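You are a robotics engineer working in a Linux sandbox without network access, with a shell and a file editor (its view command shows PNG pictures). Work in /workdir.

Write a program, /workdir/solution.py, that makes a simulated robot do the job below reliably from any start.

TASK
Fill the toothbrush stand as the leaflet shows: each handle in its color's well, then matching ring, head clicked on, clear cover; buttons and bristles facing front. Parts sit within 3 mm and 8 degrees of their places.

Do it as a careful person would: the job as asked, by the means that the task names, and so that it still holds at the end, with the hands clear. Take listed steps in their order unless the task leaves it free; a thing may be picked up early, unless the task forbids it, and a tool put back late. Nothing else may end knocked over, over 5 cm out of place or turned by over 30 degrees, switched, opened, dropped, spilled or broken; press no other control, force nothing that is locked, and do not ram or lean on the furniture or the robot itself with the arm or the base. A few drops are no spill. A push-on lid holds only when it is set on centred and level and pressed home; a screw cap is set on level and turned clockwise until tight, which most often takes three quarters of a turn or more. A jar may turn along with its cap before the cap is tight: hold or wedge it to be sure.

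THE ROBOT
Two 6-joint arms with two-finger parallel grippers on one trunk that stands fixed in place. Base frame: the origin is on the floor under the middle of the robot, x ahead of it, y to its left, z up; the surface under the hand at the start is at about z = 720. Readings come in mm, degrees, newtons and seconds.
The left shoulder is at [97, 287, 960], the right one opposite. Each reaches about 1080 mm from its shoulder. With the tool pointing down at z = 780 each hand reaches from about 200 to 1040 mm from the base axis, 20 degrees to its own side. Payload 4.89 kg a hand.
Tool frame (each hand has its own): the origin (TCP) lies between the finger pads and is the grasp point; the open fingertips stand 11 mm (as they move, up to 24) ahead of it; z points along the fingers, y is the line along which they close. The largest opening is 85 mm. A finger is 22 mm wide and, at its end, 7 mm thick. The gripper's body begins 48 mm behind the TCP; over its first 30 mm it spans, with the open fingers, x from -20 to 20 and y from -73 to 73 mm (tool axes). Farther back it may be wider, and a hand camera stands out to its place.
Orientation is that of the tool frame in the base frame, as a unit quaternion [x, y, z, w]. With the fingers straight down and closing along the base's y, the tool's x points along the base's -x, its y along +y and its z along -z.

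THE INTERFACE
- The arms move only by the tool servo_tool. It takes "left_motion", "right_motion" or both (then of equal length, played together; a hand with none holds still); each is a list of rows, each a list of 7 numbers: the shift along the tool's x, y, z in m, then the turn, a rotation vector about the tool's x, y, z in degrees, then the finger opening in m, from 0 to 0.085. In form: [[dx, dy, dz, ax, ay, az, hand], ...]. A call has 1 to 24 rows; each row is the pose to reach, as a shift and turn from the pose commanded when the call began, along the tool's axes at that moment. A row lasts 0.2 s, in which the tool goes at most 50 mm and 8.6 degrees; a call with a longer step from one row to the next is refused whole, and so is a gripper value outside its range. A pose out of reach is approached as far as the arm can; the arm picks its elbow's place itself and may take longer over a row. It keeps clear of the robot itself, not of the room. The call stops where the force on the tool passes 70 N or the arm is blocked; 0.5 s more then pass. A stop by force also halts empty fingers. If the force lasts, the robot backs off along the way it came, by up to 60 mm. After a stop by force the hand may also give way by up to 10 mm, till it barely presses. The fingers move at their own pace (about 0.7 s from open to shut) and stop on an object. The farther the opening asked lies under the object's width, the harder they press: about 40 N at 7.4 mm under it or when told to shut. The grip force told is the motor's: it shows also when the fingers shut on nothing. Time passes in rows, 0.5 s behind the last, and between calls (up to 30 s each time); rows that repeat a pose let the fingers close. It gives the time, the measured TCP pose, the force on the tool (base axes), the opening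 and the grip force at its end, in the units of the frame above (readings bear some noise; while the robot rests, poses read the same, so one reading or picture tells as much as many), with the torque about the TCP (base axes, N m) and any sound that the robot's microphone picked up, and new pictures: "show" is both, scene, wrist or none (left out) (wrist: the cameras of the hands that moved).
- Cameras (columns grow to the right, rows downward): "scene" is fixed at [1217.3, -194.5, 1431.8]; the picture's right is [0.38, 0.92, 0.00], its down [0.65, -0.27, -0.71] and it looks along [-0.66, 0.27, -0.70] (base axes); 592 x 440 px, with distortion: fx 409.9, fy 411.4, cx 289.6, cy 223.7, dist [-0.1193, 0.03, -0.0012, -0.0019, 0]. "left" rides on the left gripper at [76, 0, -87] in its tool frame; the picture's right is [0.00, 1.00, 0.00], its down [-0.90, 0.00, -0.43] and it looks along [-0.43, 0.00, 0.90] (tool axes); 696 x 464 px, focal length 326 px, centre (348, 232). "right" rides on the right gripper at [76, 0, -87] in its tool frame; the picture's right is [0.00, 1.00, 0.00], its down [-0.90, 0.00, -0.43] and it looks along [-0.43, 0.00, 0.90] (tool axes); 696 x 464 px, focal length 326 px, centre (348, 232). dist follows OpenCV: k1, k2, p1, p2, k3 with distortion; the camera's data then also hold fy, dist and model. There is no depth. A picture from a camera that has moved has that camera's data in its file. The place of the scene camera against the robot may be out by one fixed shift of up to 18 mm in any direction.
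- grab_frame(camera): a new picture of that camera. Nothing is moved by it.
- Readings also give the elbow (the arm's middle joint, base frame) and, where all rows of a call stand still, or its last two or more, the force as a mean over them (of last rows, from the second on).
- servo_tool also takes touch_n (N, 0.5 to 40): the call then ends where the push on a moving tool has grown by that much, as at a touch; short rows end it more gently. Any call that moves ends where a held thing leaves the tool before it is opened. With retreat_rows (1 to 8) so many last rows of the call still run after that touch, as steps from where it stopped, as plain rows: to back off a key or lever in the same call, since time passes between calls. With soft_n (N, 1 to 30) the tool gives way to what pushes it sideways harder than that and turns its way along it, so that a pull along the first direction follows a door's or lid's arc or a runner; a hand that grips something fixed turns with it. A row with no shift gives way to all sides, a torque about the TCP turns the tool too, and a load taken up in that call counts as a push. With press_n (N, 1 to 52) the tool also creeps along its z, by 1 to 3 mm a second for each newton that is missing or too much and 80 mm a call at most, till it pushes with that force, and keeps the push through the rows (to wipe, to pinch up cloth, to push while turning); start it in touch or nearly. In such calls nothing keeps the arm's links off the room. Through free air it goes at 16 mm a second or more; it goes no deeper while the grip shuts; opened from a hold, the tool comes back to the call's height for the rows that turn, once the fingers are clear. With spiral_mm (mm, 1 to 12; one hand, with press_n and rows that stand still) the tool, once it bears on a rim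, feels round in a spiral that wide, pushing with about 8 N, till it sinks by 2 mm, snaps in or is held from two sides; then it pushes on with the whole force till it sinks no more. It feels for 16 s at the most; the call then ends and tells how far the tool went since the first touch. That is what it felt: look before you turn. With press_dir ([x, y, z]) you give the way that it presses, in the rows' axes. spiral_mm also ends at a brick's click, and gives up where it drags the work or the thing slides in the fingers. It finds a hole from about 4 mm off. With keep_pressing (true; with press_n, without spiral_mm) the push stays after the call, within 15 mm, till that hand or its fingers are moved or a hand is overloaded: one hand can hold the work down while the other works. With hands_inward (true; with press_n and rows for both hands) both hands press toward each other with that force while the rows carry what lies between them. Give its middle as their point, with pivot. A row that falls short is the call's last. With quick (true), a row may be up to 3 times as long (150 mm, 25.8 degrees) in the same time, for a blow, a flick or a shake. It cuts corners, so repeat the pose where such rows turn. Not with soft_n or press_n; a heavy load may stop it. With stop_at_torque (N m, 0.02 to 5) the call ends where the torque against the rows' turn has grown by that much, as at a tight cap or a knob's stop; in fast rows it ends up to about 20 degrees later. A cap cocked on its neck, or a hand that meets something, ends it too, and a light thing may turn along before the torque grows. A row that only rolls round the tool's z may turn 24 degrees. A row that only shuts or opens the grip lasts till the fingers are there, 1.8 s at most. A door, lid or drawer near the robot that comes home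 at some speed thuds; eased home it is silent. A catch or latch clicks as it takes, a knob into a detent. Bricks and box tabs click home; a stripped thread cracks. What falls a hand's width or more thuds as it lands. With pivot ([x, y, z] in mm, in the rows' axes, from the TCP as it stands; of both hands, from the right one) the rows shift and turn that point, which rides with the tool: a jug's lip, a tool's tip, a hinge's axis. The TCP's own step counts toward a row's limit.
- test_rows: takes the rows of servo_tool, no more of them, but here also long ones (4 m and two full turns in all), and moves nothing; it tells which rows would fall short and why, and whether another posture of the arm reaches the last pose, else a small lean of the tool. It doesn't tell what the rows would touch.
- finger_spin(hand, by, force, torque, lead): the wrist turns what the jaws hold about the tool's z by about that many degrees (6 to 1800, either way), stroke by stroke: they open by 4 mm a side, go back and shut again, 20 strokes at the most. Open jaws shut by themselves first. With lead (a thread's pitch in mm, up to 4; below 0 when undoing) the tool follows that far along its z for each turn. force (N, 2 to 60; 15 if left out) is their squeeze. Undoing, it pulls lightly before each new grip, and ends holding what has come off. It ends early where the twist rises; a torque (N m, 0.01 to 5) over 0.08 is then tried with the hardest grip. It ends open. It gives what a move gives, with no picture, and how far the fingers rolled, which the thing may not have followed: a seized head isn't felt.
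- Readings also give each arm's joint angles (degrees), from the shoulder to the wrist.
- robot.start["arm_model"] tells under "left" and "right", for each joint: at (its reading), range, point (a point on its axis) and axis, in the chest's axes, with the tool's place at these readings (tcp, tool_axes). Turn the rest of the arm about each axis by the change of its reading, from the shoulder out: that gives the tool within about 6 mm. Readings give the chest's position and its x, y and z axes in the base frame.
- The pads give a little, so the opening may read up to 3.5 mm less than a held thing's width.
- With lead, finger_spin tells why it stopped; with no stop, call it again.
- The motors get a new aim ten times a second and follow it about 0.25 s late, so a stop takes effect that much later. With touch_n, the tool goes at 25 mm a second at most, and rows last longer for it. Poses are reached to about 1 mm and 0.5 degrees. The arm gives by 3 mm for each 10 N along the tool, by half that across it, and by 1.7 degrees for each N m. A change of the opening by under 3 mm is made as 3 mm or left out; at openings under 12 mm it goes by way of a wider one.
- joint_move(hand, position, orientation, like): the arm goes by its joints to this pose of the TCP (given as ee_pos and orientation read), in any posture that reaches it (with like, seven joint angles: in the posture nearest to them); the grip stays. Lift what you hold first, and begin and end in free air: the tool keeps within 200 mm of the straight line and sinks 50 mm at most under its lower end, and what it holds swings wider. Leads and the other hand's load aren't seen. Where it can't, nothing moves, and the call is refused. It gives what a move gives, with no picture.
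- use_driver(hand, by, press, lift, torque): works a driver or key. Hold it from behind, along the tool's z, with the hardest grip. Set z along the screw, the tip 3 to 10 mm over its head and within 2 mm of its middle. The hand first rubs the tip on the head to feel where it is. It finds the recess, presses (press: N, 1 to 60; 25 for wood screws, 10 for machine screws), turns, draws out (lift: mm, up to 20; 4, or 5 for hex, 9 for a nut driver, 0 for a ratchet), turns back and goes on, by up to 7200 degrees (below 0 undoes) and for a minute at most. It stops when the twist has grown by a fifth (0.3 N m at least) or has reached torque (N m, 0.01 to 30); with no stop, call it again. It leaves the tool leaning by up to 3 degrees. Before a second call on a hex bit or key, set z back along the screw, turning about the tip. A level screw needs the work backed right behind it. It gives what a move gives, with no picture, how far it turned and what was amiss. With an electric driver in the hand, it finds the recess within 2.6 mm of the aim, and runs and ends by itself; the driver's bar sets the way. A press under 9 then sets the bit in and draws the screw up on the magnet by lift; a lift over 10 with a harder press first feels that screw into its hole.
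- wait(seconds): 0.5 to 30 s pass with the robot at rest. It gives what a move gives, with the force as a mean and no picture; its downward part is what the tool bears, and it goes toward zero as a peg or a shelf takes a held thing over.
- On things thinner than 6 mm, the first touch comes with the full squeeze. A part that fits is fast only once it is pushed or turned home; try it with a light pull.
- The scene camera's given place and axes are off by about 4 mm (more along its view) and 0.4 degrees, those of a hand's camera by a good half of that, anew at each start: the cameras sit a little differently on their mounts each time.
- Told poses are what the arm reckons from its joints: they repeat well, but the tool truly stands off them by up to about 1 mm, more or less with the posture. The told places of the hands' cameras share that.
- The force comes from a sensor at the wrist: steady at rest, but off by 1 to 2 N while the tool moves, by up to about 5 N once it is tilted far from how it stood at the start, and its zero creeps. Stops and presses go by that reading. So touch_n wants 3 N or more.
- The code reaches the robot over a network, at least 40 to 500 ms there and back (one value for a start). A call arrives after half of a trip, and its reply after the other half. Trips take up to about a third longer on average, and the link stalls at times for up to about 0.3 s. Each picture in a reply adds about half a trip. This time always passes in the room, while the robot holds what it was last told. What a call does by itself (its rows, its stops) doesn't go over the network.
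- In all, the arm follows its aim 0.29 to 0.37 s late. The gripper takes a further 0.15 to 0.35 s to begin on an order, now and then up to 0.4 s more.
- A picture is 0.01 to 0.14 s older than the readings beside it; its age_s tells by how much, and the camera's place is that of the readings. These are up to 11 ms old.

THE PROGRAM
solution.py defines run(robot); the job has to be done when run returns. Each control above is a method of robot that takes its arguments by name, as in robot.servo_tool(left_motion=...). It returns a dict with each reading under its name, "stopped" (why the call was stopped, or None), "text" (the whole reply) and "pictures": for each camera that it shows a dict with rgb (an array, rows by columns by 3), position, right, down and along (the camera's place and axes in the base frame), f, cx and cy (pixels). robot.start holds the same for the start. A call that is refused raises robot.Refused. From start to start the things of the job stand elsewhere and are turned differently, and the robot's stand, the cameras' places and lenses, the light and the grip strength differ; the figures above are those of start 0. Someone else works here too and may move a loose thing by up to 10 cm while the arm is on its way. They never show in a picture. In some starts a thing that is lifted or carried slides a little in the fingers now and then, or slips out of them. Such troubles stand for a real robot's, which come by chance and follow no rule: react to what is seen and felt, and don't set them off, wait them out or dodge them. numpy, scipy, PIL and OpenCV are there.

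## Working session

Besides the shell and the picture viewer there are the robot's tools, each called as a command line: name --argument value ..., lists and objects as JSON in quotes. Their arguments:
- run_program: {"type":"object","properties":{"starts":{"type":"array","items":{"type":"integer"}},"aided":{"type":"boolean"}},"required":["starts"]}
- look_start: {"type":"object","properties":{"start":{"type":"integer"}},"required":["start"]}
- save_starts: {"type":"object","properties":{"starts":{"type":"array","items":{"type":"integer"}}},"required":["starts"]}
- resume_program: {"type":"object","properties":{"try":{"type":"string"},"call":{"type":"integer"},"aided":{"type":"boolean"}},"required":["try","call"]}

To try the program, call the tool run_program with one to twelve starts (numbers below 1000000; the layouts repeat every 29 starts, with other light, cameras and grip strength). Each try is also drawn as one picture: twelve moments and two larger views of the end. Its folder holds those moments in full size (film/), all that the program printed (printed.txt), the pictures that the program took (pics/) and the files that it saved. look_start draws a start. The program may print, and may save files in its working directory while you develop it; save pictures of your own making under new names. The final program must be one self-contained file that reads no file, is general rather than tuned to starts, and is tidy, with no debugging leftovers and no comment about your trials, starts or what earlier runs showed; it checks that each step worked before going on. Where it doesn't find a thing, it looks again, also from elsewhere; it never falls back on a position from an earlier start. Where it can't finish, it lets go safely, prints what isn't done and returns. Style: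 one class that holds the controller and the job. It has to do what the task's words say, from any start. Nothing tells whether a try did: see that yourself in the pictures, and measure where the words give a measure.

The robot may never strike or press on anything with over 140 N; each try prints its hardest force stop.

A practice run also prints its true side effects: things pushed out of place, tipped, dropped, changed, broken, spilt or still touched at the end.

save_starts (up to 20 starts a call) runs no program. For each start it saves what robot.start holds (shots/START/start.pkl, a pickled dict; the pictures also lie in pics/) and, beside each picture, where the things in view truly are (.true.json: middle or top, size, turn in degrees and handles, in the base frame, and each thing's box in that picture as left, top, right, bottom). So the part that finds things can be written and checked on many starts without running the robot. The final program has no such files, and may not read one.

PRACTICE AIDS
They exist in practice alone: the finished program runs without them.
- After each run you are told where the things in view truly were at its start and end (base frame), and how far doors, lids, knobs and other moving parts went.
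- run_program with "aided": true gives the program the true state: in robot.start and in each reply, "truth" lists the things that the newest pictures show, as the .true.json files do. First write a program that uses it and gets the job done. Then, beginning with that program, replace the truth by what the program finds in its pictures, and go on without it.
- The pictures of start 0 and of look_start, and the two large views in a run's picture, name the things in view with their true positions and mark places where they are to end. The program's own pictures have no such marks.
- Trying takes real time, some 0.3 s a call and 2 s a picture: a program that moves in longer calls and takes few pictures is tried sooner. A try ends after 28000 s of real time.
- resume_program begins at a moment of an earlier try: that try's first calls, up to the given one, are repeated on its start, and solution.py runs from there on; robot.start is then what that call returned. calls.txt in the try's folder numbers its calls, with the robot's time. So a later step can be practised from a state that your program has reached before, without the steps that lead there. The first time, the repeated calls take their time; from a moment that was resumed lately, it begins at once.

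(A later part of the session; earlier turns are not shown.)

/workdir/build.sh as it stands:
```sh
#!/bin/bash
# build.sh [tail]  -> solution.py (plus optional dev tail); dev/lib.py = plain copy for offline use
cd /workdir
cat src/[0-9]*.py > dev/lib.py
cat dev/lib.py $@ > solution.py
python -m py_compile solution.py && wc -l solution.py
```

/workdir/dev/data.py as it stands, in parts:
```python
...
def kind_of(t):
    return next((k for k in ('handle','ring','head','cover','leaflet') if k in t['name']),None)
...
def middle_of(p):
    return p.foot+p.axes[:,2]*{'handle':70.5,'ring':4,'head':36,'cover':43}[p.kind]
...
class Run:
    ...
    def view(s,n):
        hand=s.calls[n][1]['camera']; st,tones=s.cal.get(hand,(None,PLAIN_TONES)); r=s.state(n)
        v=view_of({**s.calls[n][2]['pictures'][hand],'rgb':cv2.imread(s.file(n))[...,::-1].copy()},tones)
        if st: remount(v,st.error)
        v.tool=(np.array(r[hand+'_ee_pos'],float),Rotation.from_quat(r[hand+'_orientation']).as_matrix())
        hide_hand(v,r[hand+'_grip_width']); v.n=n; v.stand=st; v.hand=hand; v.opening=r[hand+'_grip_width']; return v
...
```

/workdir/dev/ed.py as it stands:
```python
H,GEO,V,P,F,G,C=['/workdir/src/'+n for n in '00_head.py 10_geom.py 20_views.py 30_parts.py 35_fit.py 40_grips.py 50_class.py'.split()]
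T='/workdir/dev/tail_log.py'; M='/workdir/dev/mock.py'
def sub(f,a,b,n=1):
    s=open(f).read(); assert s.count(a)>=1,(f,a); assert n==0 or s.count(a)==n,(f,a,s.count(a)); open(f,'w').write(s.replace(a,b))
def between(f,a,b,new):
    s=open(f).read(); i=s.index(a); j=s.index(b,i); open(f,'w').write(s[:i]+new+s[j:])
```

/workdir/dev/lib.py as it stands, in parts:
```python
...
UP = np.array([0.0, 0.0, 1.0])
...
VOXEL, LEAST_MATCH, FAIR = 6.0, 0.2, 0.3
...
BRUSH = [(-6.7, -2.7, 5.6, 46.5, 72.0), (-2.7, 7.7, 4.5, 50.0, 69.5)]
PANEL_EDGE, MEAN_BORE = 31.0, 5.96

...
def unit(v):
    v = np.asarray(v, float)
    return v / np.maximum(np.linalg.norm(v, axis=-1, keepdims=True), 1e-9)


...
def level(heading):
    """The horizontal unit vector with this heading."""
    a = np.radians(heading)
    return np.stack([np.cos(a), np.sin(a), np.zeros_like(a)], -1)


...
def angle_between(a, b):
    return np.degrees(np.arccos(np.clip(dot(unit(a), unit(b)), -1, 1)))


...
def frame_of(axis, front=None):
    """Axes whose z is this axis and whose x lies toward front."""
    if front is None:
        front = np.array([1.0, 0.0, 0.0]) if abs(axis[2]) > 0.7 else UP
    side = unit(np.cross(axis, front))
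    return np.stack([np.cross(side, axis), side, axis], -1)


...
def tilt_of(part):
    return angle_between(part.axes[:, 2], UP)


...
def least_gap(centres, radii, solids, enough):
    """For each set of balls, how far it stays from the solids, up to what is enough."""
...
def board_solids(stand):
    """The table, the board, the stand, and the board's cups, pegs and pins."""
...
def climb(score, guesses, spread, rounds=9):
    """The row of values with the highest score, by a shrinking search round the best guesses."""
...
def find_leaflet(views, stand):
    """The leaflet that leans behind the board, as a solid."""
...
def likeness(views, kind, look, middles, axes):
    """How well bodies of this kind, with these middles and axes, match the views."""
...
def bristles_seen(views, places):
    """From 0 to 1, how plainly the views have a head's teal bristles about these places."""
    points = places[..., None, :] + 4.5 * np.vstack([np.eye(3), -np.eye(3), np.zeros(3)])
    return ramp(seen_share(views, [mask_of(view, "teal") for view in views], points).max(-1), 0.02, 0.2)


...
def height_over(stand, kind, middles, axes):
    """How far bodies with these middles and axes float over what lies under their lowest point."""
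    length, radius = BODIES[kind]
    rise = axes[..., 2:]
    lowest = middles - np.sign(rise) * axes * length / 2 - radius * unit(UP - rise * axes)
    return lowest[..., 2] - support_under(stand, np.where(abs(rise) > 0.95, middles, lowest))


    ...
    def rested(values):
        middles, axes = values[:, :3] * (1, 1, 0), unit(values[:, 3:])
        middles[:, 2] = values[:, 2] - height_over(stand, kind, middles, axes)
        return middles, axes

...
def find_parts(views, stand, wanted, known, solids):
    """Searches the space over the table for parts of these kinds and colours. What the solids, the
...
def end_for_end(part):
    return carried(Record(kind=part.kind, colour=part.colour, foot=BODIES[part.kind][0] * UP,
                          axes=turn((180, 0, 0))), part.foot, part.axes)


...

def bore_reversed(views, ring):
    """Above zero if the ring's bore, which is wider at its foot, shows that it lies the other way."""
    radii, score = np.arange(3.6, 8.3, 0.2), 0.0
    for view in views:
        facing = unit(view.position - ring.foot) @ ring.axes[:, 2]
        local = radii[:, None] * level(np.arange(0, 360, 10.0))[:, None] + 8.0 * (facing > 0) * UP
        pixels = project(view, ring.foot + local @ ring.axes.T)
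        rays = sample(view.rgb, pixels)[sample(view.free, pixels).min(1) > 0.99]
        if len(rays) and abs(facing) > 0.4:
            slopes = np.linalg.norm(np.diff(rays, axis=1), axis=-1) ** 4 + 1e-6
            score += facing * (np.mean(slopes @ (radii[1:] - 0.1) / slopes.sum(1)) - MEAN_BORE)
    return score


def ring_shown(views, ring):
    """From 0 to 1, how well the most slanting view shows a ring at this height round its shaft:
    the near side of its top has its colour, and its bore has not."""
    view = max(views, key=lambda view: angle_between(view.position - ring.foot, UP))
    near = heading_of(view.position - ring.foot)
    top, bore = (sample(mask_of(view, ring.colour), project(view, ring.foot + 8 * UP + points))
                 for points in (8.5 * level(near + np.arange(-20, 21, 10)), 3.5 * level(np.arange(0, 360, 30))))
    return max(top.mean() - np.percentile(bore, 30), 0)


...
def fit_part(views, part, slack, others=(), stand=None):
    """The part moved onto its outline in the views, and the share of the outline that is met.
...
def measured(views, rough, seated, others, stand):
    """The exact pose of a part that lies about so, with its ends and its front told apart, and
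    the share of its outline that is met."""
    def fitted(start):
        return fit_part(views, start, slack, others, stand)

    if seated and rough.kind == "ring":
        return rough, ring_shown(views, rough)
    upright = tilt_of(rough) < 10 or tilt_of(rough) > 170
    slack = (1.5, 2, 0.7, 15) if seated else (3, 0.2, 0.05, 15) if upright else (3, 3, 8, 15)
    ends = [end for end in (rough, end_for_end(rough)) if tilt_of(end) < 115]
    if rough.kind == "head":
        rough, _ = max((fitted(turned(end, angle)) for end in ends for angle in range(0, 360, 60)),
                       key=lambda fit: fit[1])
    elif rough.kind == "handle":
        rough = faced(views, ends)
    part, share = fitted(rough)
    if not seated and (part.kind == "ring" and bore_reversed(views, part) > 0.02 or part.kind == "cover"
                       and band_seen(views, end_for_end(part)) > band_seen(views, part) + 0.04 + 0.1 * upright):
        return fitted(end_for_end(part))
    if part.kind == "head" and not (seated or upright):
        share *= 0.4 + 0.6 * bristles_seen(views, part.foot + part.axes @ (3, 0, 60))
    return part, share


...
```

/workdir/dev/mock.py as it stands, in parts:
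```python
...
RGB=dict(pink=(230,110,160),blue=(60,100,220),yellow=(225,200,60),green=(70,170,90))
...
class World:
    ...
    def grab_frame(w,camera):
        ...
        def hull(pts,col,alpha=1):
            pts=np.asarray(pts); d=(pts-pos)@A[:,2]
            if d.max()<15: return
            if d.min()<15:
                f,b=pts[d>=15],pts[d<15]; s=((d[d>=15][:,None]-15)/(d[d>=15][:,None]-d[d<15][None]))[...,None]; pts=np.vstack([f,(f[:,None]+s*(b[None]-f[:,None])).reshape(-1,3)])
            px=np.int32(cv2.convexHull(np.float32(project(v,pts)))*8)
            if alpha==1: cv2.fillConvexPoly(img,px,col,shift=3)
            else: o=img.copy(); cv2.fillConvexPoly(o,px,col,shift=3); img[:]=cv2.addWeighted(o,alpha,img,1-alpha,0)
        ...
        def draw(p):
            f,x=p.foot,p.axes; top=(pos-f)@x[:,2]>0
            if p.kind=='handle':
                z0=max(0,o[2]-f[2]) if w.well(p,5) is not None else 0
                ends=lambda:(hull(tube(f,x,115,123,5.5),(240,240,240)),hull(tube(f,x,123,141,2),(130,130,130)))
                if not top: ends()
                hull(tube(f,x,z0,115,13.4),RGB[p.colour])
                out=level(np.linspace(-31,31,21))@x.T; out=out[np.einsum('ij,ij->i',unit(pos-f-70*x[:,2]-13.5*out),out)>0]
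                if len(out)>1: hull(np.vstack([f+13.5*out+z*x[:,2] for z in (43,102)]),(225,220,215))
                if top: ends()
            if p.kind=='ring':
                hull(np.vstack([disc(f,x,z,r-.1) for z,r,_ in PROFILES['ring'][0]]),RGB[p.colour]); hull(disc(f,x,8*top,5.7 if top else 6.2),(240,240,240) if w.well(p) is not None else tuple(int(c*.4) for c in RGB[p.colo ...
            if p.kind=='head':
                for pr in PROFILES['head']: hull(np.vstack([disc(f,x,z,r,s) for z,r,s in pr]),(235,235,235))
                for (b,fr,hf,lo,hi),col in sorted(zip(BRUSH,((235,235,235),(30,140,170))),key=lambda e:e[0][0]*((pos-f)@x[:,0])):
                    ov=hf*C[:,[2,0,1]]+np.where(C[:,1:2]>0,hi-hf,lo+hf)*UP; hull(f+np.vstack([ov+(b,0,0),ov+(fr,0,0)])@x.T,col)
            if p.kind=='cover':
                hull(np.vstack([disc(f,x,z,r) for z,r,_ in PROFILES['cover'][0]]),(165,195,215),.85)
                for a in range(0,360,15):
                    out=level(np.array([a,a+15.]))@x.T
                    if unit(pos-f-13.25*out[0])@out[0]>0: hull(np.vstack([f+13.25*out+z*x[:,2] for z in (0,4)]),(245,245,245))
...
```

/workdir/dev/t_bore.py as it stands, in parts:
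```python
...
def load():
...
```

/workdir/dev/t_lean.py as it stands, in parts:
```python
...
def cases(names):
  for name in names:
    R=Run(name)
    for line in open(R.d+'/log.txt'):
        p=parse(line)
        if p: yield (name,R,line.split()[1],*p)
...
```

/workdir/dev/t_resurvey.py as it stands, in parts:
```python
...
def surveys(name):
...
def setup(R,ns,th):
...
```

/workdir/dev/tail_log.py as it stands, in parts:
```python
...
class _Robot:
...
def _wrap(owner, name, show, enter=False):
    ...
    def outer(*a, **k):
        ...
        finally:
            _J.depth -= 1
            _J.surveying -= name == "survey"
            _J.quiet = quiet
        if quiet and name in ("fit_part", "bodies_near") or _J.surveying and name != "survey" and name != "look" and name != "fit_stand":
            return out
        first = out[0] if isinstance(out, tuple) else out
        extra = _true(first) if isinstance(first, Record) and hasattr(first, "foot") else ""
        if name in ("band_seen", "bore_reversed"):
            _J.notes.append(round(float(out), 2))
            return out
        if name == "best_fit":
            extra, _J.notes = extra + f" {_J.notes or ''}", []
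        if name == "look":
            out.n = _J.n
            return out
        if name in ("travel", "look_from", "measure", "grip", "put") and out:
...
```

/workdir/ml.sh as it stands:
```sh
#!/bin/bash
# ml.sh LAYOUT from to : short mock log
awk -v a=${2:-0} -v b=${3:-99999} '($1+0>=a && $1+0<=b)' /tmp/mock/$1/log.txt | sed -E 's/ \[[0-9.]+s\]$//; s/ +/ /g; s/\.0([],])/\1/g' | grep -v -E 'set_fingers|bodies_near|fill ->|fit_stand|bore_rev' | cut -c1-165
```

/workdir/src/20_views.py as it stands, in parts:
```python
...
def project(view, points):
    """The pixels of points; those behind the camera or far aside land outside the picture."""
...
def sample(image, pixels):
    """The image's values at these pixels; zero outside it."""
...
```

```bash
cd /workdir/dev && cat > t_bore2.py <<'EOF'
from t_bore import *
def face_edges(view, ring, height):
    around, radii = level(np.arange(0, 360, 10.0)), np.arange(3.5, 12.0, 0.15)
    terms = np.column_stack([np.tile(around[:, :2], (2, 1)), np.repeat(np.eye(2), len(around), axis=0)])
    ring, _ = fit_part([view], ring, (2, 0.05, 0.05, 0))
    middle = height * UP
    for _ in range(3):
        pixels = project(view, ring.foot + (middle + radii[:, None] * around[:, None]) @ ring.axes.T)
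        colours = sample(view.rgb, pixels)
        unlike = np.linalg.norm(colours - np.median(colours[:, abs(radii - 7.8) < 0.5], axis=(0, 1)), axis=-1)
        steps=np.diff(unlike, axis=1); mids=radii[1:]-0.075; near=np.exp(-np.minimum(unlike[:, 1:],unlike[:, :-1]) / P2)
        weights = np.vstack([np.maximum(s*steps*(s*(mids-7.8)>0), 0) ** P1 * near + 1e-9 for s in (-1,1)])
        edges = weights @ mids / weights.sum(1)
        trust = free = np.tile(sample(view.free, pixels).min(1),2) + 1e-6
        for _ in range(4):
            circle = np.linalg.lstsq(terms * trust[:, None], edges * trust, rcond=None)[0]
            trust = free / (1 + ((terms @ circle - edges) / 0.3) ** 2)
        middle = middle + (*circle[:2],0)
    return circle[2], circle[3], trust.mean()
C=load()
for P1,P2 in ((2,20),(2,40),(3,20)):
    out={}
    for name,vs,p,tt in C:
        for k,v in enumerate(vs):
            f=unit(v.position-p.foot)@p.axes[:,2]
            if abs(f)>0.4:
                r,o,t=face_edges(v,p,8.0*(f>0))
                out.setdefault(('flat' if tt in (0,180) else 'edge' if abs(tt-90)<5 else 'lean','top' if f>0 else 'foot','steep' if abs(f)>0.8 else 'slant'),[]).append((r,o,(r+o)/2,t))
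                if P1==3 and (abs(tt-90)<5 or f>0 and r>6.1): print(name,v.n,p.colour,tt,'f%.2f'%f,np.array([r,o,t]))
    print(P1,P2)
    for k,v in sorted(out.items()):
        v=np.array(v); print('  ',k,len(v),*np.percentile(v[:,:3],[0,50,100],axis=0).T,'trust',np.percentile(v[:,3],[0,50]))
EOF
python t_bore2.py
```

```text
2 20
   ('edge', 'foot', 'slant') 2 [6.64 6.66 6.69] [10.24 10.37 10.5 ] [8.44 8.52 8.59] trust [0.71 0.71]
   ('edge', 'top', 'slant') 4 [5.85 5.9  6.59] [ 9.23  9.26 10.23] [7.54 7.58 8.41] trust [0.71 0.73]
   ('flat', 'foot', 'slant') 6 [6.59 6.77 6.82] [10.14 10.29 10.36] [8.37 8.53 8.56] trust [0.88 0.91]
   ('flat', 'foot', 'steep') 6 [6.62 6.67 6.72] [10.26 10.37 10.43] [8.45 8.52 8.56] trust [0.92 0.94]
   ('flat', 'top', 'slant') 51 [5.94 6.1  6.34] [9.07 9.4  9.81] [7.61 7.74 8.06] trust [0.8  0.88]
   ('flat', 'top', 'steep') 51 [5.89 6.05 6.3 ] [9.36 9.55 9.9 ] [7.67 7.8  8.07] trust [0.82 0.92]
   ('lean', 'top', 'slant') 7 [5.93 6.01 6.31] [9.17 9.31 9.62] [7.55 7.74 7.97] trust [0.76 0.8 ]
   ('lean', 'top', 'steep') 9 [5.89 6.   6.16] [9.17 9.29 9.54] [7.59 7.65 7.8 ] trust [0.67 0.84]
2 40
   ('edge', 'foot', 'slant') 2 [6.57 6.6  6.63] [10.39 10.51 10.63] [8.48 8.55 8.63] trust [0.71 0.72]
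   ('edge', 'top', 'slant') 4 [5.79 5.84 6.52] [ 9.35  9.45 10.35] [7.57 7.65 8.43] trust [0.72 0.75]
   ('flat', 'foot', 'slant') 6 [6.47 6.67 6.7 ] [10.41 10.42 10.48] [8.44 8.54 8.57] trust [0.92 0.93]
   ('flat', 'foot', 'steep') 6 [6.49 6.56 6.61] [10.44 10.46 10.52] [8.47 8.51 8.55] trust [0.92 0.95]
   ('flat', 'top', 'slant') 51 [5.82 5.98 6.23] [9.34 9.56 9.93] [7.63 7.75 8.07] trust [0.81 0.89]
   ('flat', 'top', 'steep') 51 [5.82 5.94 6.19] [ 9.54  9.68 10.07] [7.7  7.82 8.1 ] trust [0.8 0.9]
   ('lean', 'top', 'slant') 7 [5.83 5.93 6.1 ] [9.26 9.54 9.81] [7.55 7.74 7.96] trust [0.76 0.8 ]
   ('lean', 'top', 'steep') 9 [5.79 5.86 5.97] [9.32 9.4  9.64] [7.58 7.64 7.81] trust [0.65 0.83]
016_start11 876 pink 49.0 f0.77 [6.2  9.72 0.75]
016_start11 905 blue 0.0 f0.93 [6.12 9.52 0.91]
016_start11 908 blue 0.0 f0.60 [6.18 9.2  0.84]
016_start11 913 blue 0.0 f0.94 [6.23 9.9  0.94]
016_start11 915 blue 0.0 f0.64 [6.28 9.7  0.84]
016_start11 989 yellow 0.0 f0.93 [ 6.16 10.01  0.82]
016_start11 992 yellow 0.0 f0.67 [6.26 9.87 0.87]
016_start11 1069 green 0.0 f0.66 [6.13 9.75 0.92]
016_start11 1143 blue 0.0 f0.93 [6.13 9.74 0.96]
016_start11 1146 blue 0.0 f0.66 [6.17 9.61 0.87]
016_start11 1220 yellow 0.0 f0.94 [6.15 9.83 0.85]
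016_start11 1223 yellow 0.0 f0.67 [6.25 9.88 0.88]
016_start11 1317 green 0.0 f0.64 [6.13 9.7  0.91]
016_start3 534 yellow 90.0 f0.61 [5.84 9.36 0.75]
017_start11 351 yellow 90.0 f-0.54 [ 6.64 10.35  0.7 ]
017_start11 359 yellow 90.0 f0.52 [5.9  9.41 0.78]
017_start5 275 pink 90.0 f0.56 [5.83 9.31 0.76]
018_start11 292 blue 0.0 f0.58 [6.17 9.2  0.84]
018_start11 398 yellow 90.0 f0.58 [ 6.57 10.34  0.7 ]
018_start18 288 pink 90.0 f-0.51 [ 6.69 10.6   0.75]
018_start20 244 pink 0.0 f0.93 [6.12 9.54 0.9 ]
018_start20 246 pink 0.0 f0.63 [6.12 9.39 0.85]
018_start20 282 blue 0.0 f0.62 [6.12 9.42 0.85]
018_start20 317 yellow 0.0 f0.63 [6.12 9.46 0.91]
018_start20 354 yellow 0.0 f0.62 [6.16 9.44 0.84]
018_start21 243 pink 52.0 f0.74 [6.14 9.44 0.8 ]
018_start21 284 blue 0.0 f0.65 [6.14 9.54 0.87]
3 20
   ('edge', 'foot', 'slant') 2 [6.64 6.67 6.69] [10.35 10.47 10.6 ] [8.5  8.57 8.64] trust [0.7  0.72]
   ('edge', 'top', 'slant') 4 [5.83 5.87 6.57] [ 9.31  9.38 10.34] [7.57 7.63 8.45] trust [0.7  0.75]
   ('flat', 'foot', 'slant') 6 [6.53 6.73 6.77] [10.36 10.38 10.42] [8.46 8.55 8.58] trust [0.91 0.91]
   ('flat', 'foot', 'steep') 6 [6.54 6.63 6.68] [10.42 10.44 10.48] [8.49 8.53 8.57] trust [0.91 0.94]
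   ('flat', 'top', 'slant') 51 [5.88 6.05 6.28] [9.2  9.49 9.88] [7.62 7.75 8.07] trust [0.79 0.87]
   ('flat', 'top', 'steep') 51 [5.85 5.98 6.23] [ 9.43  9.6  10.01] [7.67 7.79 8.08] trust [0.81 0.91]
   ('lean', 'top', 'slant') 7 [5.86 5.96 6.2 ] [9.22 9.44 9.72] [7.55 7.74 7.96] trust [0.75 0.8 ]
   ('lean', 'top', 'steep') 9 [5.83 5.95 6.06] [9.27 9.33 9.57] [7.58 7.64 7.8 ] trust [0.66 0.85]
```

```bash
cd /workdir/dev && cat > /tmp/e.py <<'EOF'
import sys; sys.path.insert(0,'/workdir/dev')
from ed import *
between(F,'def bore_reversed(','def ring_shown(','''def face_radius(view, ring, height):
    """The radius midway between the edges of the ring's face at this height, and how sure it is."""
    around, radii = level(np.arange(0, 360, 10.0)), np.arange(3.5, 12.0, 0.15)
    terms = np.column_stack([np.tile(around[:, :2], (2, 1)), np.repeat(np.eye(2), len(around), axis=0)])
    (ring, _), middle, between = fit_part([view], ring, (2, 0.05, 0.05, 0)), height * UP, radii[1:] - 0.075
    for _ in range(3):
        pixels = project(view, ring.foot + (middle + radii[:, None] * around[:, None]) @ ring.axes.T)
        colours = sample(view.rgb, pixels)
        unlike = np.linalg.norm(colours - np.median(colours[:, abs(radii - 7.8) < 0.5], axis=(0, 1)), axis=-1)
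        leaving = np.maximum(np.diff(unlike) * np.sign(between - 7.8), 0)
        steps = leaving ** 2 * np.exp(-np.minimum(unlike[:, 1:], unlike[:, :-1]) / 20)
        weights = np.vstack([steps * (between < 7.8), steps * (between > 7.8)]) + 1e-9
        edges = weights @ between / weights.sum(1)
        trust = free = np.tile(sample(view.free, pixels).min(1), 2) + 1e-6
        for _ in range(4):
            circles = np.linalg.lstsq(terms * trust[:, None], edges * trust, rcond=None)[0]
            trust = free / (1 + ((terms @ circles - edges) / 0.3) ** 2)
        middle = middle + (*circles[:2], 0)
    return circles[2:].mean(), trust.mean()


def ring_reversed(views, ring):
    """Above zero if the ring's faces, of which its foot is the wider, show that it lies the other way."""
    score = 0.0
    for view in views:
        facing = unit(view.position - ring.foot) @ ring.axes[:, 2]
        if abs(facing) > 0.35:
            radius, trust = face_radius(view, ring, 8.0 * (facing > 0))
            score += facing * trust ** 2 * np.clip(radius - MEAN_FACE, -0.5, 0.5)
    return score


''')
sub(F,"bore_reversed(views, part) > 0.02","ring_reversed(views, part) > 0.02")
sub(H,"PANEL_EDGE, MEAN_BORE = 31.0, 5.96","PANEL_EDGE, MEAN_FACE = 31.0, 8.16")
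sub(T,"bore_reversed","ring_reversed",0)
sub(M,"""PROFILES['ring'][0]]),RGB[p.colour]); hull(disc(f,x,8*top,5.7 if top else 6.2)""","""PROFILES['ring'][0]]),tuple(int(c*.75) for c in RGB[p.colour])); hull(disc(f,x,8*top,9.4 if top else 10.25),RGB[p.colour]); hull(disc(f,x,8*top,5.9 if top else 6.5)""")
EOF
python /tmp/e.py; cd ..; sed -i 's/bore_rev/ring_rev/' ml.sh; ./build.sh dev/tail_log.py; cd dev; cat > /tmp/t.py <<'EOF'
import sys; sys.path.insert(0,'/workdir/dev')
from t_bore import *
o=[]
for name,vs,p,tt in load():
    r=[]
    for start in (p,end_for_end(p)):
        st=Record(origin=np.array([0,0,766.]),axes=np.eye(3))
        q,s=measured(vs,start,False,[],None); r.append((angle_between(q.axes[:,2],p.axes[:,2]),ring_reversed(vs,q)))
    o.append(max(r[0][1],r[1][1]))
    if max(r[0][0],r[1][0])>20 or o[-1]>-0.25: print(name,vs[-1].n,tt,np.array(r).ravel())
print(np.percentile(o,[0,50,90,100]))
EOF
python /tmp/t.py
```

```text
1804 solution.py
016_start11 915 0.0 [ 0.   -0.16  0.   -0.14]
016_start11 992 0.0 [ 0.   -0.12  0.   -0.13]
016_start11 1223 0.0 [ 0.   -0.17  0.   -0.16]
016_start11 1317 0.0 [ 0.   -0.21  0.   -0.18]
016_start3 534 90.0 [ 0.2  -0.15  0.19 -0.15]
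017_start11 351 90.0 [ 0.16 -0.08  0.17 -0.08]
017_start11 359 90.0 [ 0.14 -0.15  0.15 -0.15]
017_start5 275 90.0 [ 0.55 -0.15  0.55 -0.15]
018_start11 398 90.0 [179.43  -0.04 179.43  -0.04]
018_start18 288 90.0 [ 0.21 -0.12  0.23 -0.12]
[-0.62 -0.47 -0.15 -0.04]
```

```bash
cd /workdir && ls runs/018_start11 runs/018_start11/film | head -50; ls runs/018_start11/pics | tail -5; tail -c 600 runs/018_start11/printed.txt; tail -n 3 runs/018_start11/calls.txt | cut -c1-300
```

```text
runs/018_start11:
calls.pkl
calls.txt
film
film.png
hands.pkl
log.txt
pics
printed.txt
solution.py

runs/018_start11/film:
00_0s.png
01_53s.png
02_108s.png
03_186s.png
04_294s.png
05_469s.png
06_728s.png
07_902s.png
08_1121s.png
09_1381s.png
10_1706s.png
11_2032s.png
900_right.png
934_right.json
934_right.png
967_right.json
967_right.png
1032 2024.6 s grab_frame
1033 2030.4 s servo_tool
1034 2032.0 s servo_tool
```

```bash
cd /workdir/dev && cat > /tmp/t.py <<'EOF'
import sys; sys.path.insert(0,'/workdir/dev')
from t_resurvey import *
from t_lean import cases
import lib
for name,ats,vn in (('018_start18',(539,645),649),('018_start20',(497,603,625,647),651),('018_start11',(540,),544)):
    tp=[p for _,R,what,ns,p,tc,tt,sh in cases([name]) if ns[-1]==vn][0]; mid=middle_of(tp)
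    for R,n,ns,th in surveys(name):
        if n not in ats: continue
        vs,st,known,loose=setup(R,ns,th); lf=find_leaflet(vs,st)
        inner=lib.bodies_near
        def spy(views,stand,kind,colour,spots,solids):
            out=inner(views,stand,kind,colour,spots,solids)
            if kind=='head':
                d=np.linalg.norm((spots-mid)[:,:2],axis=1)
                L=lambda m,a:'%.2f/%.2f'%(likeness(views,kind,kind,m[None],a[None])[0],bristles_seen(views,m+np.multiply.outer((-24,24),a)).max())
                print('  true',L(mid,tp.axes[:,2]),'over %.1f'%height_over(st,'head',mid,tp.axes[:,2]),'nearest spot %.0f rank %d'%(d.min(),d.argmin()),[('d%.0f T%.0f'%(np.linalg.norm(middle_of(b)-mid),tilt_of(b)),L(middle_of(b),b.axes[:,2])) for b in out])
            return out
        lib.bodies_near=spy; print(name,n)
        find_parts(vs,st,[('head',None) for t in loose if kind_of(t)=='head'],known,board_solids(st)+[lf]); lib.bodies_near=inner
EOF
python /tmp/t.py
```

```text
018_start18 539
  true 0.72/1.00 over -0.1 nearest spot 22 rank 0 [('d93 T0', '0.80/0.00')]
  true 0.72/1.00 over -0.1 nearest spot 22 rank 0 [('d42 T0', '0.71/0.75')]
  true 0.72/1.00 over -0.1 nearest spot 22 rank 0 [('d318 T0', '0.51/0.00')]
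018_start18 645
  true 0.72/1.00 over -0.1 nearest spot 22 rank 1 [('d2 T86', '0.75/1.00'), ('d104 T0', '0.46/0.00')]
018_start20 497
  true 0.60/1.00 over 0.0 nearest spot 12 rank 7 [('d137 T0', '0.76/0.00'), ('d20 T82', '0.54/1.00')]
  true 0.60/1.00 over 0.0 nearest spot 12 rank 6 [('d87 T0', '0.71/0.00'), ('d20 T82', '0.54/1.00')]
  true 0.60/1.00 over 0.0 nearest spot 12 rank 5 [('d228 T0', '0.48/0.00'), ('d32 T76', '0.46/1.00')]
018_start20 603
  true 0.59/1.00 over 0.0 nearest spot 12 rank 6 [('d355 T0', '0.52/0.00'), ('d35 T83', '0.46/1.00')]
018_start20 625
  true 0.60/1.00 over 0.0 nearest spot 12 rank 6 [('d358 T0', '0.52/0.00'), ('d26 T90', '0.48/1.00')]
018_start20 647
  true 0.57/1.00 over 0.0 nearest spot 7 rank 1 [('d2 T46', '0.65/1.00'), ('d357 T0', '0.51/0.00')]
018_start11 540
  true 0.70/1.00 over 0.0 nearest spot 16 rank 4 [('d144 T0', '0.79/0.00'), ('d2 T87', '0.76/1.00')]
  true 0.70/1.00 over 0.0 nearest spot 16 rank 3 [('d2 T87', '0.76/1.00'), ('d87 T0', '0.73/0.00')]
  true 0.70/1.00 over 0.0 nearest spot 16 rank 3 [('d2 T87', '0.76/1.00'), ('d214 T0', '0.46/0.00')]
```

```bash
cd /workdir/dev && cat > /tmp/e.py <<'EOF'
import sys; sys.path.insert(0,'/workdir/dev')
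from ed import *
between(P,'''    def score(values):
        middles, axes = rested(values)''','def find_parts(','''    def score(values):
        middles, axes = rested(values)
        room = least_gap(middles[:, None], np.array([min(length / 2, radius) - 3]), solids, 1)
        match = (room > 0) * likeness(views, kind, colour or kind, middles, axes)
        if fallen:
            match *= abs(axes[:, 2]) < 0.96
        if fallen and kind == "head":
            match *= 0.3 + 0.7 * bristles_seen(views, middles + np.multiply.outer((-24, 24), axes)).max(0)
        return match - abs(values[:, 2]) / 100

    found = []
    slants = np.vstack([level(np.arange(0, 180, 15.0)), unit(level(np.arange(0, 360, 20.0)) + 0.7 * UP)])
    for fallen, leans, shifts, sway in ((False, [UP], (0,), 0.0), (True, slants, (-0.25, 0, 0.25), 0.09)):
        guesses = np.array([[*(spot + shift * length * lean)[:2], 0, *lean]
                            for spot, lean, shift in product(spots, leans, shifts)])
        best, match = climb(score, guesses, np.r_[[4 + length * sway] * 2, 20 * sway, [1.5 * sway] * 3])
        (middle,), (axis,) = rested(best[None])
        axis = axis * np.copysign(1, axis[2])
        if match > LEAST_MATCH:
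            found.append((match - 0.02 * fallen,
                          Record(kind=kind, colour=colour, foot=middle - axis * length / 2, axes=frame_of(axis))))
    return [part for _, part in sorted(found, key=lambda each: -each[0])]


''')
EOF
python /tmp/e.py; cd ..; ./build.sh dev/tail_log.py; cd dev; python /tmp/t.py;  python t_resurvey.py 018_start11 018_start18 018_start20 018_start21; cat t_find.py
```

```text
1807 solution.py
018_start18 539
  true 0.72/1.00 over -0.1 nearest spot 22 rank 0 [('d93 T0', '0.80/0.00'), ('d3 T85', '0.77/1.00')]
  true 0.72/1.00 over -0.1 nearest spot 22 rank 0 [('d3 T85', '0.77/1.00'), ('d42 T0', '0.71/0.75')]
  true 0.72/1.00 over -0.1 nearest spot 22 rank 0 [('d3 T84', '0.77/1.00'), ('d318 T0', '0.51/0.00')]
018_start18 645
  true 0.72/1.00 over -0.1 nearest spot 22 rank 1 [('d2 T86', '0.76/1.00'), ('d104 T0', '0.46/0.00')]
018_start20 497
  true 0.60/1.00 over 0.0 nearest spot 12 rank 7 [('d137 T0', '0.76/0.00'), ('d3 T46', '0.70/1.00')]
  true 0.60/1.00 over 0.0 nearest spot 12 rank 6 [('d87 T0', '0.71/0.00'), ('d3 T46', '0.70/1.00')]
  true 0.60/1.00 over 0.0 nearest spot 12 rank 5 [('d3 T46', '0.70/1.00'), ('d228 T0', '0.48/0.00')]
018_start20 603
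  true 0.59/1.00 over 0.0 nearest spot 12 rank 6 [('d2 T47', '0.69/1.00'), ('d355 T0', '0.52/0.00')]
018_start20 625
  true 0.60/1.00 over 0.0 nearest spot 12 rank 6 [('d3 T45', '0.69/1.00'), ('d358 T0', '0.52/0.00')]
018_start20 647
  true 0.57/1.00 over 0.0 nearest spot 7 rank 1 [('d2 T46', '0.65/1.00'), ('d357 T0', '0.51/0.00')]
018_start11 540
  true 0.70/1.00 over 0.0 nearest spot 16 rank 4 [('d144 T0', '0.79/0.00'), ('d2 T87', '0.75/1.00')]
  true 0.70/1.00 over 0.0 nearest spot 16 rank 3 [('d2 T87', '0.75/1.00'), ('d87 T0', '0.73/0.00')]
  true 0.70/1.00 over 0.0 nearest spot 16 rank 3 [('d2 T87', '0.75/1.00'), ('d214 T0', '0.46/0.00')]
018_start11 540 8 of 8 ['head d2 T0/0 s0.90', 'head d2 T0/0 s0.93', 'head d2 T90/92 s0.94', 'ring d90 T0/180 s0.64'] 6s
018_start18 539 7 of 7 ['cover d7 T74/90 s0.80', 'head d1 T0/0 s0.91', 'head d1 T0/0 s0.91', 'head d2 T89/90 s0.91'] 6s
018_start18 645 5 of 5 ['head d2 T89/90 s0.93'] 3s
018_start20 497 7 of 7 ['head d1 T0/0 s0.95', 'head d1 T0/0 s0.93', 'head d1 T46/47 s0.82'] 5s
018_start20 603 5 of 5 ['head d2 T45/47 s0.73'] 3s
018_start20 625 5 of 5 ['head d2 T45/47 s0.80'] 3s
018_start20 647 5 of 5 ['head d3 T49/47 s0.63'] 3s
from data import *
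import lib
def sets():
    for d in SURVEYS:
        try: s,views,st=load_survey(d)
        except Exception as e: continue
        if st: yield s,views,st,truth(s)
    for name,k in (('014',6+6),('015_start10',12),('015_start3',12)):
        r=Run(name); ns=r.shots[k:k+7]; vs=[r.view(n) for n in ns]; yield start_of(r.d),vs,vs[0].stand,truth(start_of(r.d))
if __name__=='__main__':
  for s,views,st,th in sets():
    if len(sys.argv)>1 and str(s) not in sys.argv[1:]: continue
    t0=time.time(); lf=find_leaflet(views,st)
    parts=find_parts(views,st,WANTED,[],board_solids(st)+([lf] if lf else []))
    out=[]
    for p in parts:
        t=match(p,th); d=np.linalg.norm(t['centre']-middle_of(p)) if t else 99
        dt=abs(90-abs(90-tilt_of(p))-(90-abs(90-t['tilt']))) if t else 0
        dy=abs(wrap(heading_of(p.axes[:,0])+90-t['yaw'])) if t and p.kind in FRONTED else 0
        out.append(f"{p.kind[:2]}{d:.0f}/{p.share:.2f}"+(f"!T{dt:.0f}" if dt>8 else '')+(f"!y{dy:.0f}" if dy>12 else '')+('!flip' if t and p.kind=='ring' and abs(tilt_of(p)-t['tilt'])>60 else ''))
    print(s,len(parts),bool(lf),f"{time.time()-t0:.0f}s",' '.join(out).replace('/0.','/'),flush=True)
```

```bash
cd /workdir/dev && cat > /tmp/e.py <<'EOF'
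import sys; sys.path.insert(0,'/workdir/dev')
from ed import *
sub(P,"        if match > LEAST_MATCH:\n","        if match > LEAST_MATCH and not (fallen and axis[2] > 0.94):\n")
EOF
python /tmp/e.py; cd ..; ./build.sh dev/tail_log.py; cd dev; export OMP_NUM_THREADS=1; timeout 550 python t_find.py
```

```text
1807 solution.py
0 16 True 11s ha1/90 ha1/86 ha1/91 ha1/88 co1/98 co1/87 co0/86 co0/72 he0/94 he0/90 he1/91 he0/90 ri0/97 ri0/91 ri0/86 ri0/98
3 16 True 10s ha1/83 ha1/69 ha1/87 ha1/90 co1/95 co1/93 co1/85 co0/73 he1/89 he1/92 he1/91 he1/89 ri1/85 ri0/88 ri1/86 ri1/98
5 16 True 11s ha1/84 ha1/69 ha1/88 ha2/90 co1/92 co2/93 co1/88 co1/89 he1/87 he1/90 he1/89 he1/91 ri1/81 ri1/94 ri1/92 ri1/98
10 16 True 11s ha1/81 ha1/74 ha1/88 ha1/88 co1/96 co1/89 co2/87 co1/81 he1/89 he2/89 he1/88 he1/91 ri1/90 ri1/96 ri1/82 ri1/97
12 16 True 11s ha2/85 ha1/76 ha1/88 ha1/89 co1/95 co1/98 co1/92 co1/88 he1/91 he1/85 he1/90 he0/82 ri1/88 ri1/95 ri1/93 ri1/98
14 16 True 10s ha1/91 ha1/77 ha1/92 ha1/86 co1/96 co1/88 co3/93 co1/83 he1/89 he1/91 he2/90 he1/92 ri1/96 ri1/98 ri1/97 ri1/96
18 16 True 9s ha2/89 ha2/89 ha2/92 ha1/90 co1/94 co2/92 co2/94 co2/93 he1/91 he1/91 he1/92 he1/91 ri1/82 ri1/96 ri2/98 ri1/98
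19 16 True 7s ha1/84 ha1/64 ha1/84 ha1/87 co1/92 co1/94 co11/93!T15 co1/85 he0/91 he0/90 he1/86 he1/90 ri1/99 ri0/96 ri0/94 ri1/94!T12
20 16 True 10s ha2/83 ha1/76 ha1/88 ha1/90 co1/96 co1/93 co1/92 co1/87 he1/91 he1/91 he1/90 he1/93 ri1/97 ri1/93 ri1/84 ri1/98
21 16 True 10s ha2/81 ha2/76 ha2/84 ha1/88 co2/98 co1/88 co1/79 co2/83 he2/89 he3/89 he2/93 he2/92 ri2/96 ri2/88 ri3/73 ri2/95
25 16 True 8s ha2/86 ha1/84 ha2/91 ha1/90 co1/99 co1/88 co1/94 co1/88 he1/90 he2/86 he1/87 he1/92 ri1/97 ri1/93 ri1/96 ri1/96
26 16 True 9s ha1/83 ha1/74 ha1/88 ha1/87 co0/96 co144/89 co1/91 co1/90 he0/88 he1/91 he0/91 he0/93 ri0/90 ri0/99 ri1/94 ri0/98
0 16 True 10s ha8/60 ha8/43 ha8/39 ha9/62 co8/45 co5/42 co8/53 co4/45 he5/39!y174 he4/35!y165 he2/24!y130 he4/35 ri5/37 ri5/57 ri3/43 ri4/52
10 16 True 9s ha4/68 ha4/69 ha4/79 ha4/74 co2/81 co2/84 co3/76 co2/66 he2/71 he1/61 he1/59 he2/60 ri2/76 ri2/86 ri2/66 ri1/82
3 16 True 9s ha2/82 ha1/78 ha2/88 ha1/87 co1/93 co2/99 co1/85 co1/81 he1/88 he1/90 he1/91 he1/90 ri1/81 ri1/93 ri1/90 ri1/95
```

```bash
cd /workdir && grep -hE "best_fit \(\(.*handle [-0-9.]+,[-0-9.]+,8[01]" runs/01[78]*/log.txt | sed -E 's/.*<([a-z]+) handle [^ ]+ y([-0-9.]+) T([0-9.]+)@[-0-9]+> ([0-9.]+)\) TRUE \[[^]]*\] y([-0-9.]+) T([0-9]+) d\[([^]]*)\].*/\7 T\3\/\6 s\4/' | awk '{printf "%s | ", $0} END {print ""}' | sed -E 's/ +/ /g' | cut -c1-3500
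```

```text
 0. -0.3 -2.4 T0.0/0 s0.68 | -0.5 -0.9 -1.8 T0.4/0 s0.61 | 0. -0.9 -2.4 T0.0/0 s0.70 | 0.1 -0.6 -2.2 T0.3/0 s0.65 | 0.4 -0.6 -2.5 T0.0/0 s0.75 | 0.3 -1.2 -2.1 T0.0/0 s0.97 | 0.2 -1.1 -1.6 T0.0/0 s0.86 | 0.1 -0.1 -2.7 T0.0/0 s0.76 | 0.2 -0.2 -2.7 T0.0/0 s0.73 | 0.2 -1.3 -1. T0.0/0 s0.95 | 0.1 -1. -1. T0.0/0 s0.73 | -0.8 -0.3 -1.3 T0.0/0 s0.89 | -0.3 -0.3 -1.5 T0.0/0 s0.76 | -0.1 0.2 -1.9 T0.3/0 s0.65 | -0.3 -0.6 -2. T0.5/0 s0.58 | -1.1 -1.5 -2.2 T0.0/0 s0.58 | -0.5 -0.2 -1.7 T0.1/0 s0.66 | -0.9 0.3 -2.8 T0.4/0 s0.55 | 0.1 -0.2 -3.1 T0.4/0 s0.63 | -0.2 -0.1 -3.8 T0.5/0 s0.60 | -0.4 0.5 -2.4 T0.3/0 s0.64 | -0.8 0.3 -2.6 T0.0/0 s0.78 | -1.1 -0.1 -2.6 T0.3/0 s0.56 | -0.7 0.1 -2.4 T0.0/0 s0.72 | -0.7 0.4 -2.3 T0.1/0 s0.67 | -0.5 0.3 -2.6 T0.0/0 s0.76 | -1.1 0.7 -2.7 T0.1/0 s0.62 | -1. 0.1 -2.8 T0.1/0 s0.62 | -0.8 0.3 -2.3 T0.0/0 s0.67 | -0.5 0. -2.8 T0.2/0 s0.61 | -1.1 0.1 -3.6 T0.3/0 s0.54 | -0.7 0.2 -3.5 T0.2/0 s0.62 | -1. 0.1 -2.7 T0.1/0 s0.72 | 0.2 1.1 -3.4 T0.2/0 s0.78 | -1.4 0.8 -2.4 T0.0/0 s0.80 | -0.7 -0.3 -2.4 T0.4/0 s0.59 | -1. 0.4 -1.9 T0.0/0 s0.70 | -0.9 -0.2 -2.2 T0.5/0 s0.65 | -0.9 0.4 -2.1 T0.0/0 s0.69 | -0.9 0.3 -2.4 T0.5/0 s0.67 | -1.5 0.2 -1.9 T0.0/0 s0.69 | -1.1 -0.5 -2.3 T0.3/0 s0.57 | -0.7 -0.4 -3.4 T0.5/0 s0.54 | -1.1 -0.2 -3.2 T0.5/0 s0.61 | -0.9 0. -3.6 T0.6/0 s0.61 | -1. -0.4 -4. T0.4/0 s0.51 | -1. -0.2 -1.1 T0.0/0 s0.73 | -1.4 -1.6 -1. T0.3/0 s0.59 | -0.7 -1. -1. T0.0/0 s0.72 | -1.2 -1.5 -1. T0.2/0 s0.61 | -0.9 -0.7 -1. T0.3/0 s0.62 | -0.5 -0.9 -1.2 T0.0/0 s0.67 | -0.3 0.8 -1.9 T0.0/0 s0.81 | 0.2 0.7 -2.2 T0.6/0 s0.59 | 0.1 0.5 -2.2 T0.5/0 s0.62 | -0.5 0.3 -1.7 T0.0/0 s0.65 | -0.4 0. -1.9 T0.3/0 s0.64 | -0.9 -1.5 -2.1 T0.5/0 s0.55 | -0.8 -0.5 -2.3 T0.4/0 s0.59 | -0.6 -0.3 -2.8 T0.4/0 s0.58 | -1.2 -0.6 -2.1 T0.5/0 s0.57 | -0.3 -0.5 -2.2 T0.0/0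 s0.70 | -0.5 -0.8 -1.6 T0.5/0 s0.58 | -0.2 -0.9 -2.1 T0.0/0 s0.70 | -1.1 0.9 -2.1 T0.0/0 s0.70 | -0.3 -0.5 -1.6 T0.3/0 s0.67 | 0.2 -0.8 -2.3 T0.0/0 s0.73 | 0.2 -1. -0.9 T0.0/0 s0.96 | -0. -1.1 -1.1 T0.2/0 s0.77 | -0.3 -0.1 -1.5 T0.3/0 s0.56 | 0.5 -0.5 -0.8 T0.0/0 s0.79 | -0. -0.9 -1.1 T0.0/0 s0.73 | 0. -1.3 -0.9 T0.9/0 s0.61 | 0.2 -0.8 -2.4 T0.6/0 s0.54 | -0.5 -0. -2.6 T0.5/0 s0.63 | -0.9 0.2 -3.6 T0.3/0 s0.60 | -0.3 -0.1 -3.2 T0.3/0 s0.63 | -0.2 -0.5 -1.5 T0.0/0 s0.81 | -0.3 -1.6 -0.9 T0.4/0 s0.60 | 0.2 -1.5 -1.4 T0.0/0 s0.69 | -1.3 0.3 -1.3 T0.0/0 s0.75 | 0. -1.3 -1.2 T0.5/0 s0.62 | 0.1 -1.3 -1.3 T0.0/0 s0.86 | 0.1 -1.3 -1.1 T0.0/0 s0.80 | -0.4 0.8 -1.4 T0.0/0 s0.97 | 0.2 0.5 -1.8 T0.2/0 s0.69 | -0.7 0.7 -1.6 T0.2/0 s0.77 | -0.3 0.3 -1.5 T0.0/0 s0.81 | -0.4 0.3 -1.6 T0.0/0 s0.78 | -0.6 0.4 -1.8 T0.4/0 s0.72 | -0.3 0.4 -2.5 T0.5/0 s0.55 | -0.3 -0.1 -3. T0.4/0 s0.59 | -1.1 -0.8 -2.6 T0.2/0 s0.63 | -1. -1.2 -2.3 T0.5/0 s0.61 | 0.6 -0.2 -2.1 T0.0/0 s0.73 | 0.6 -1. -1.7 T0.6/0 s0.57 | 1.1 -0.9 -2. T0.0/0 s0.67 | -0.4 0.3 -1.9 T0.0/0 s0.65 | 0.6 -0.6 -2. T0.4/0 s0.62 | 1.1 -0.8 -2.2 T0.0/0 s0.66 | 0.7 -0.9 -2.2 T0.0/0 s0.79 | 0.8 0.1 -2. T0.4/0 s0.63 | 0.6 -0.8 -2.1 T0.0/0 s0.78 | -0. -0.5 -1.6 T0.0/0 s0.67 | -0.1 -1.1 -1.9 T0.2/0 s0.66 | 0.5 -0.3 -3.5 T0.5/0 s0.53 | 0.4 -0.2 -3.3 T0.6/0 s0.57 | 0.9 -0.2 -0.9 T0.8/0 s0.60 | 0. -1.3 2.5 T0.3/0 s0.57 | 0.3 1. -0.9 T0.0/0 s0.66 | 0.7 1. -0.4 T0.3/0 s0.64 | 0.7 0.4 -0.9 T0.0/0 s0.67 | 0.4 2.1 -0.8 T0.0/0 s0.71 | 0.2 1.1 -0.5 T0.4/0 s0.65 | 1.1 0.5 -1. T0.0/0 s0.66 | 0.4 -0.7 -1.3 T0.0/0 s0.76 | 0.9 -0.2 -1.5 T0.4/0 s0.56 | 0.5 -0.1 -1.2 T0.0/0 s0.75 | -0.1 -0.2 -1.5 T0.0/0 s0.74 | -0. -0.2 -1.6 T0.4/0 s0.62 | 0.4 1.4 -0.6 T0.4/0 s0.60 |
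```

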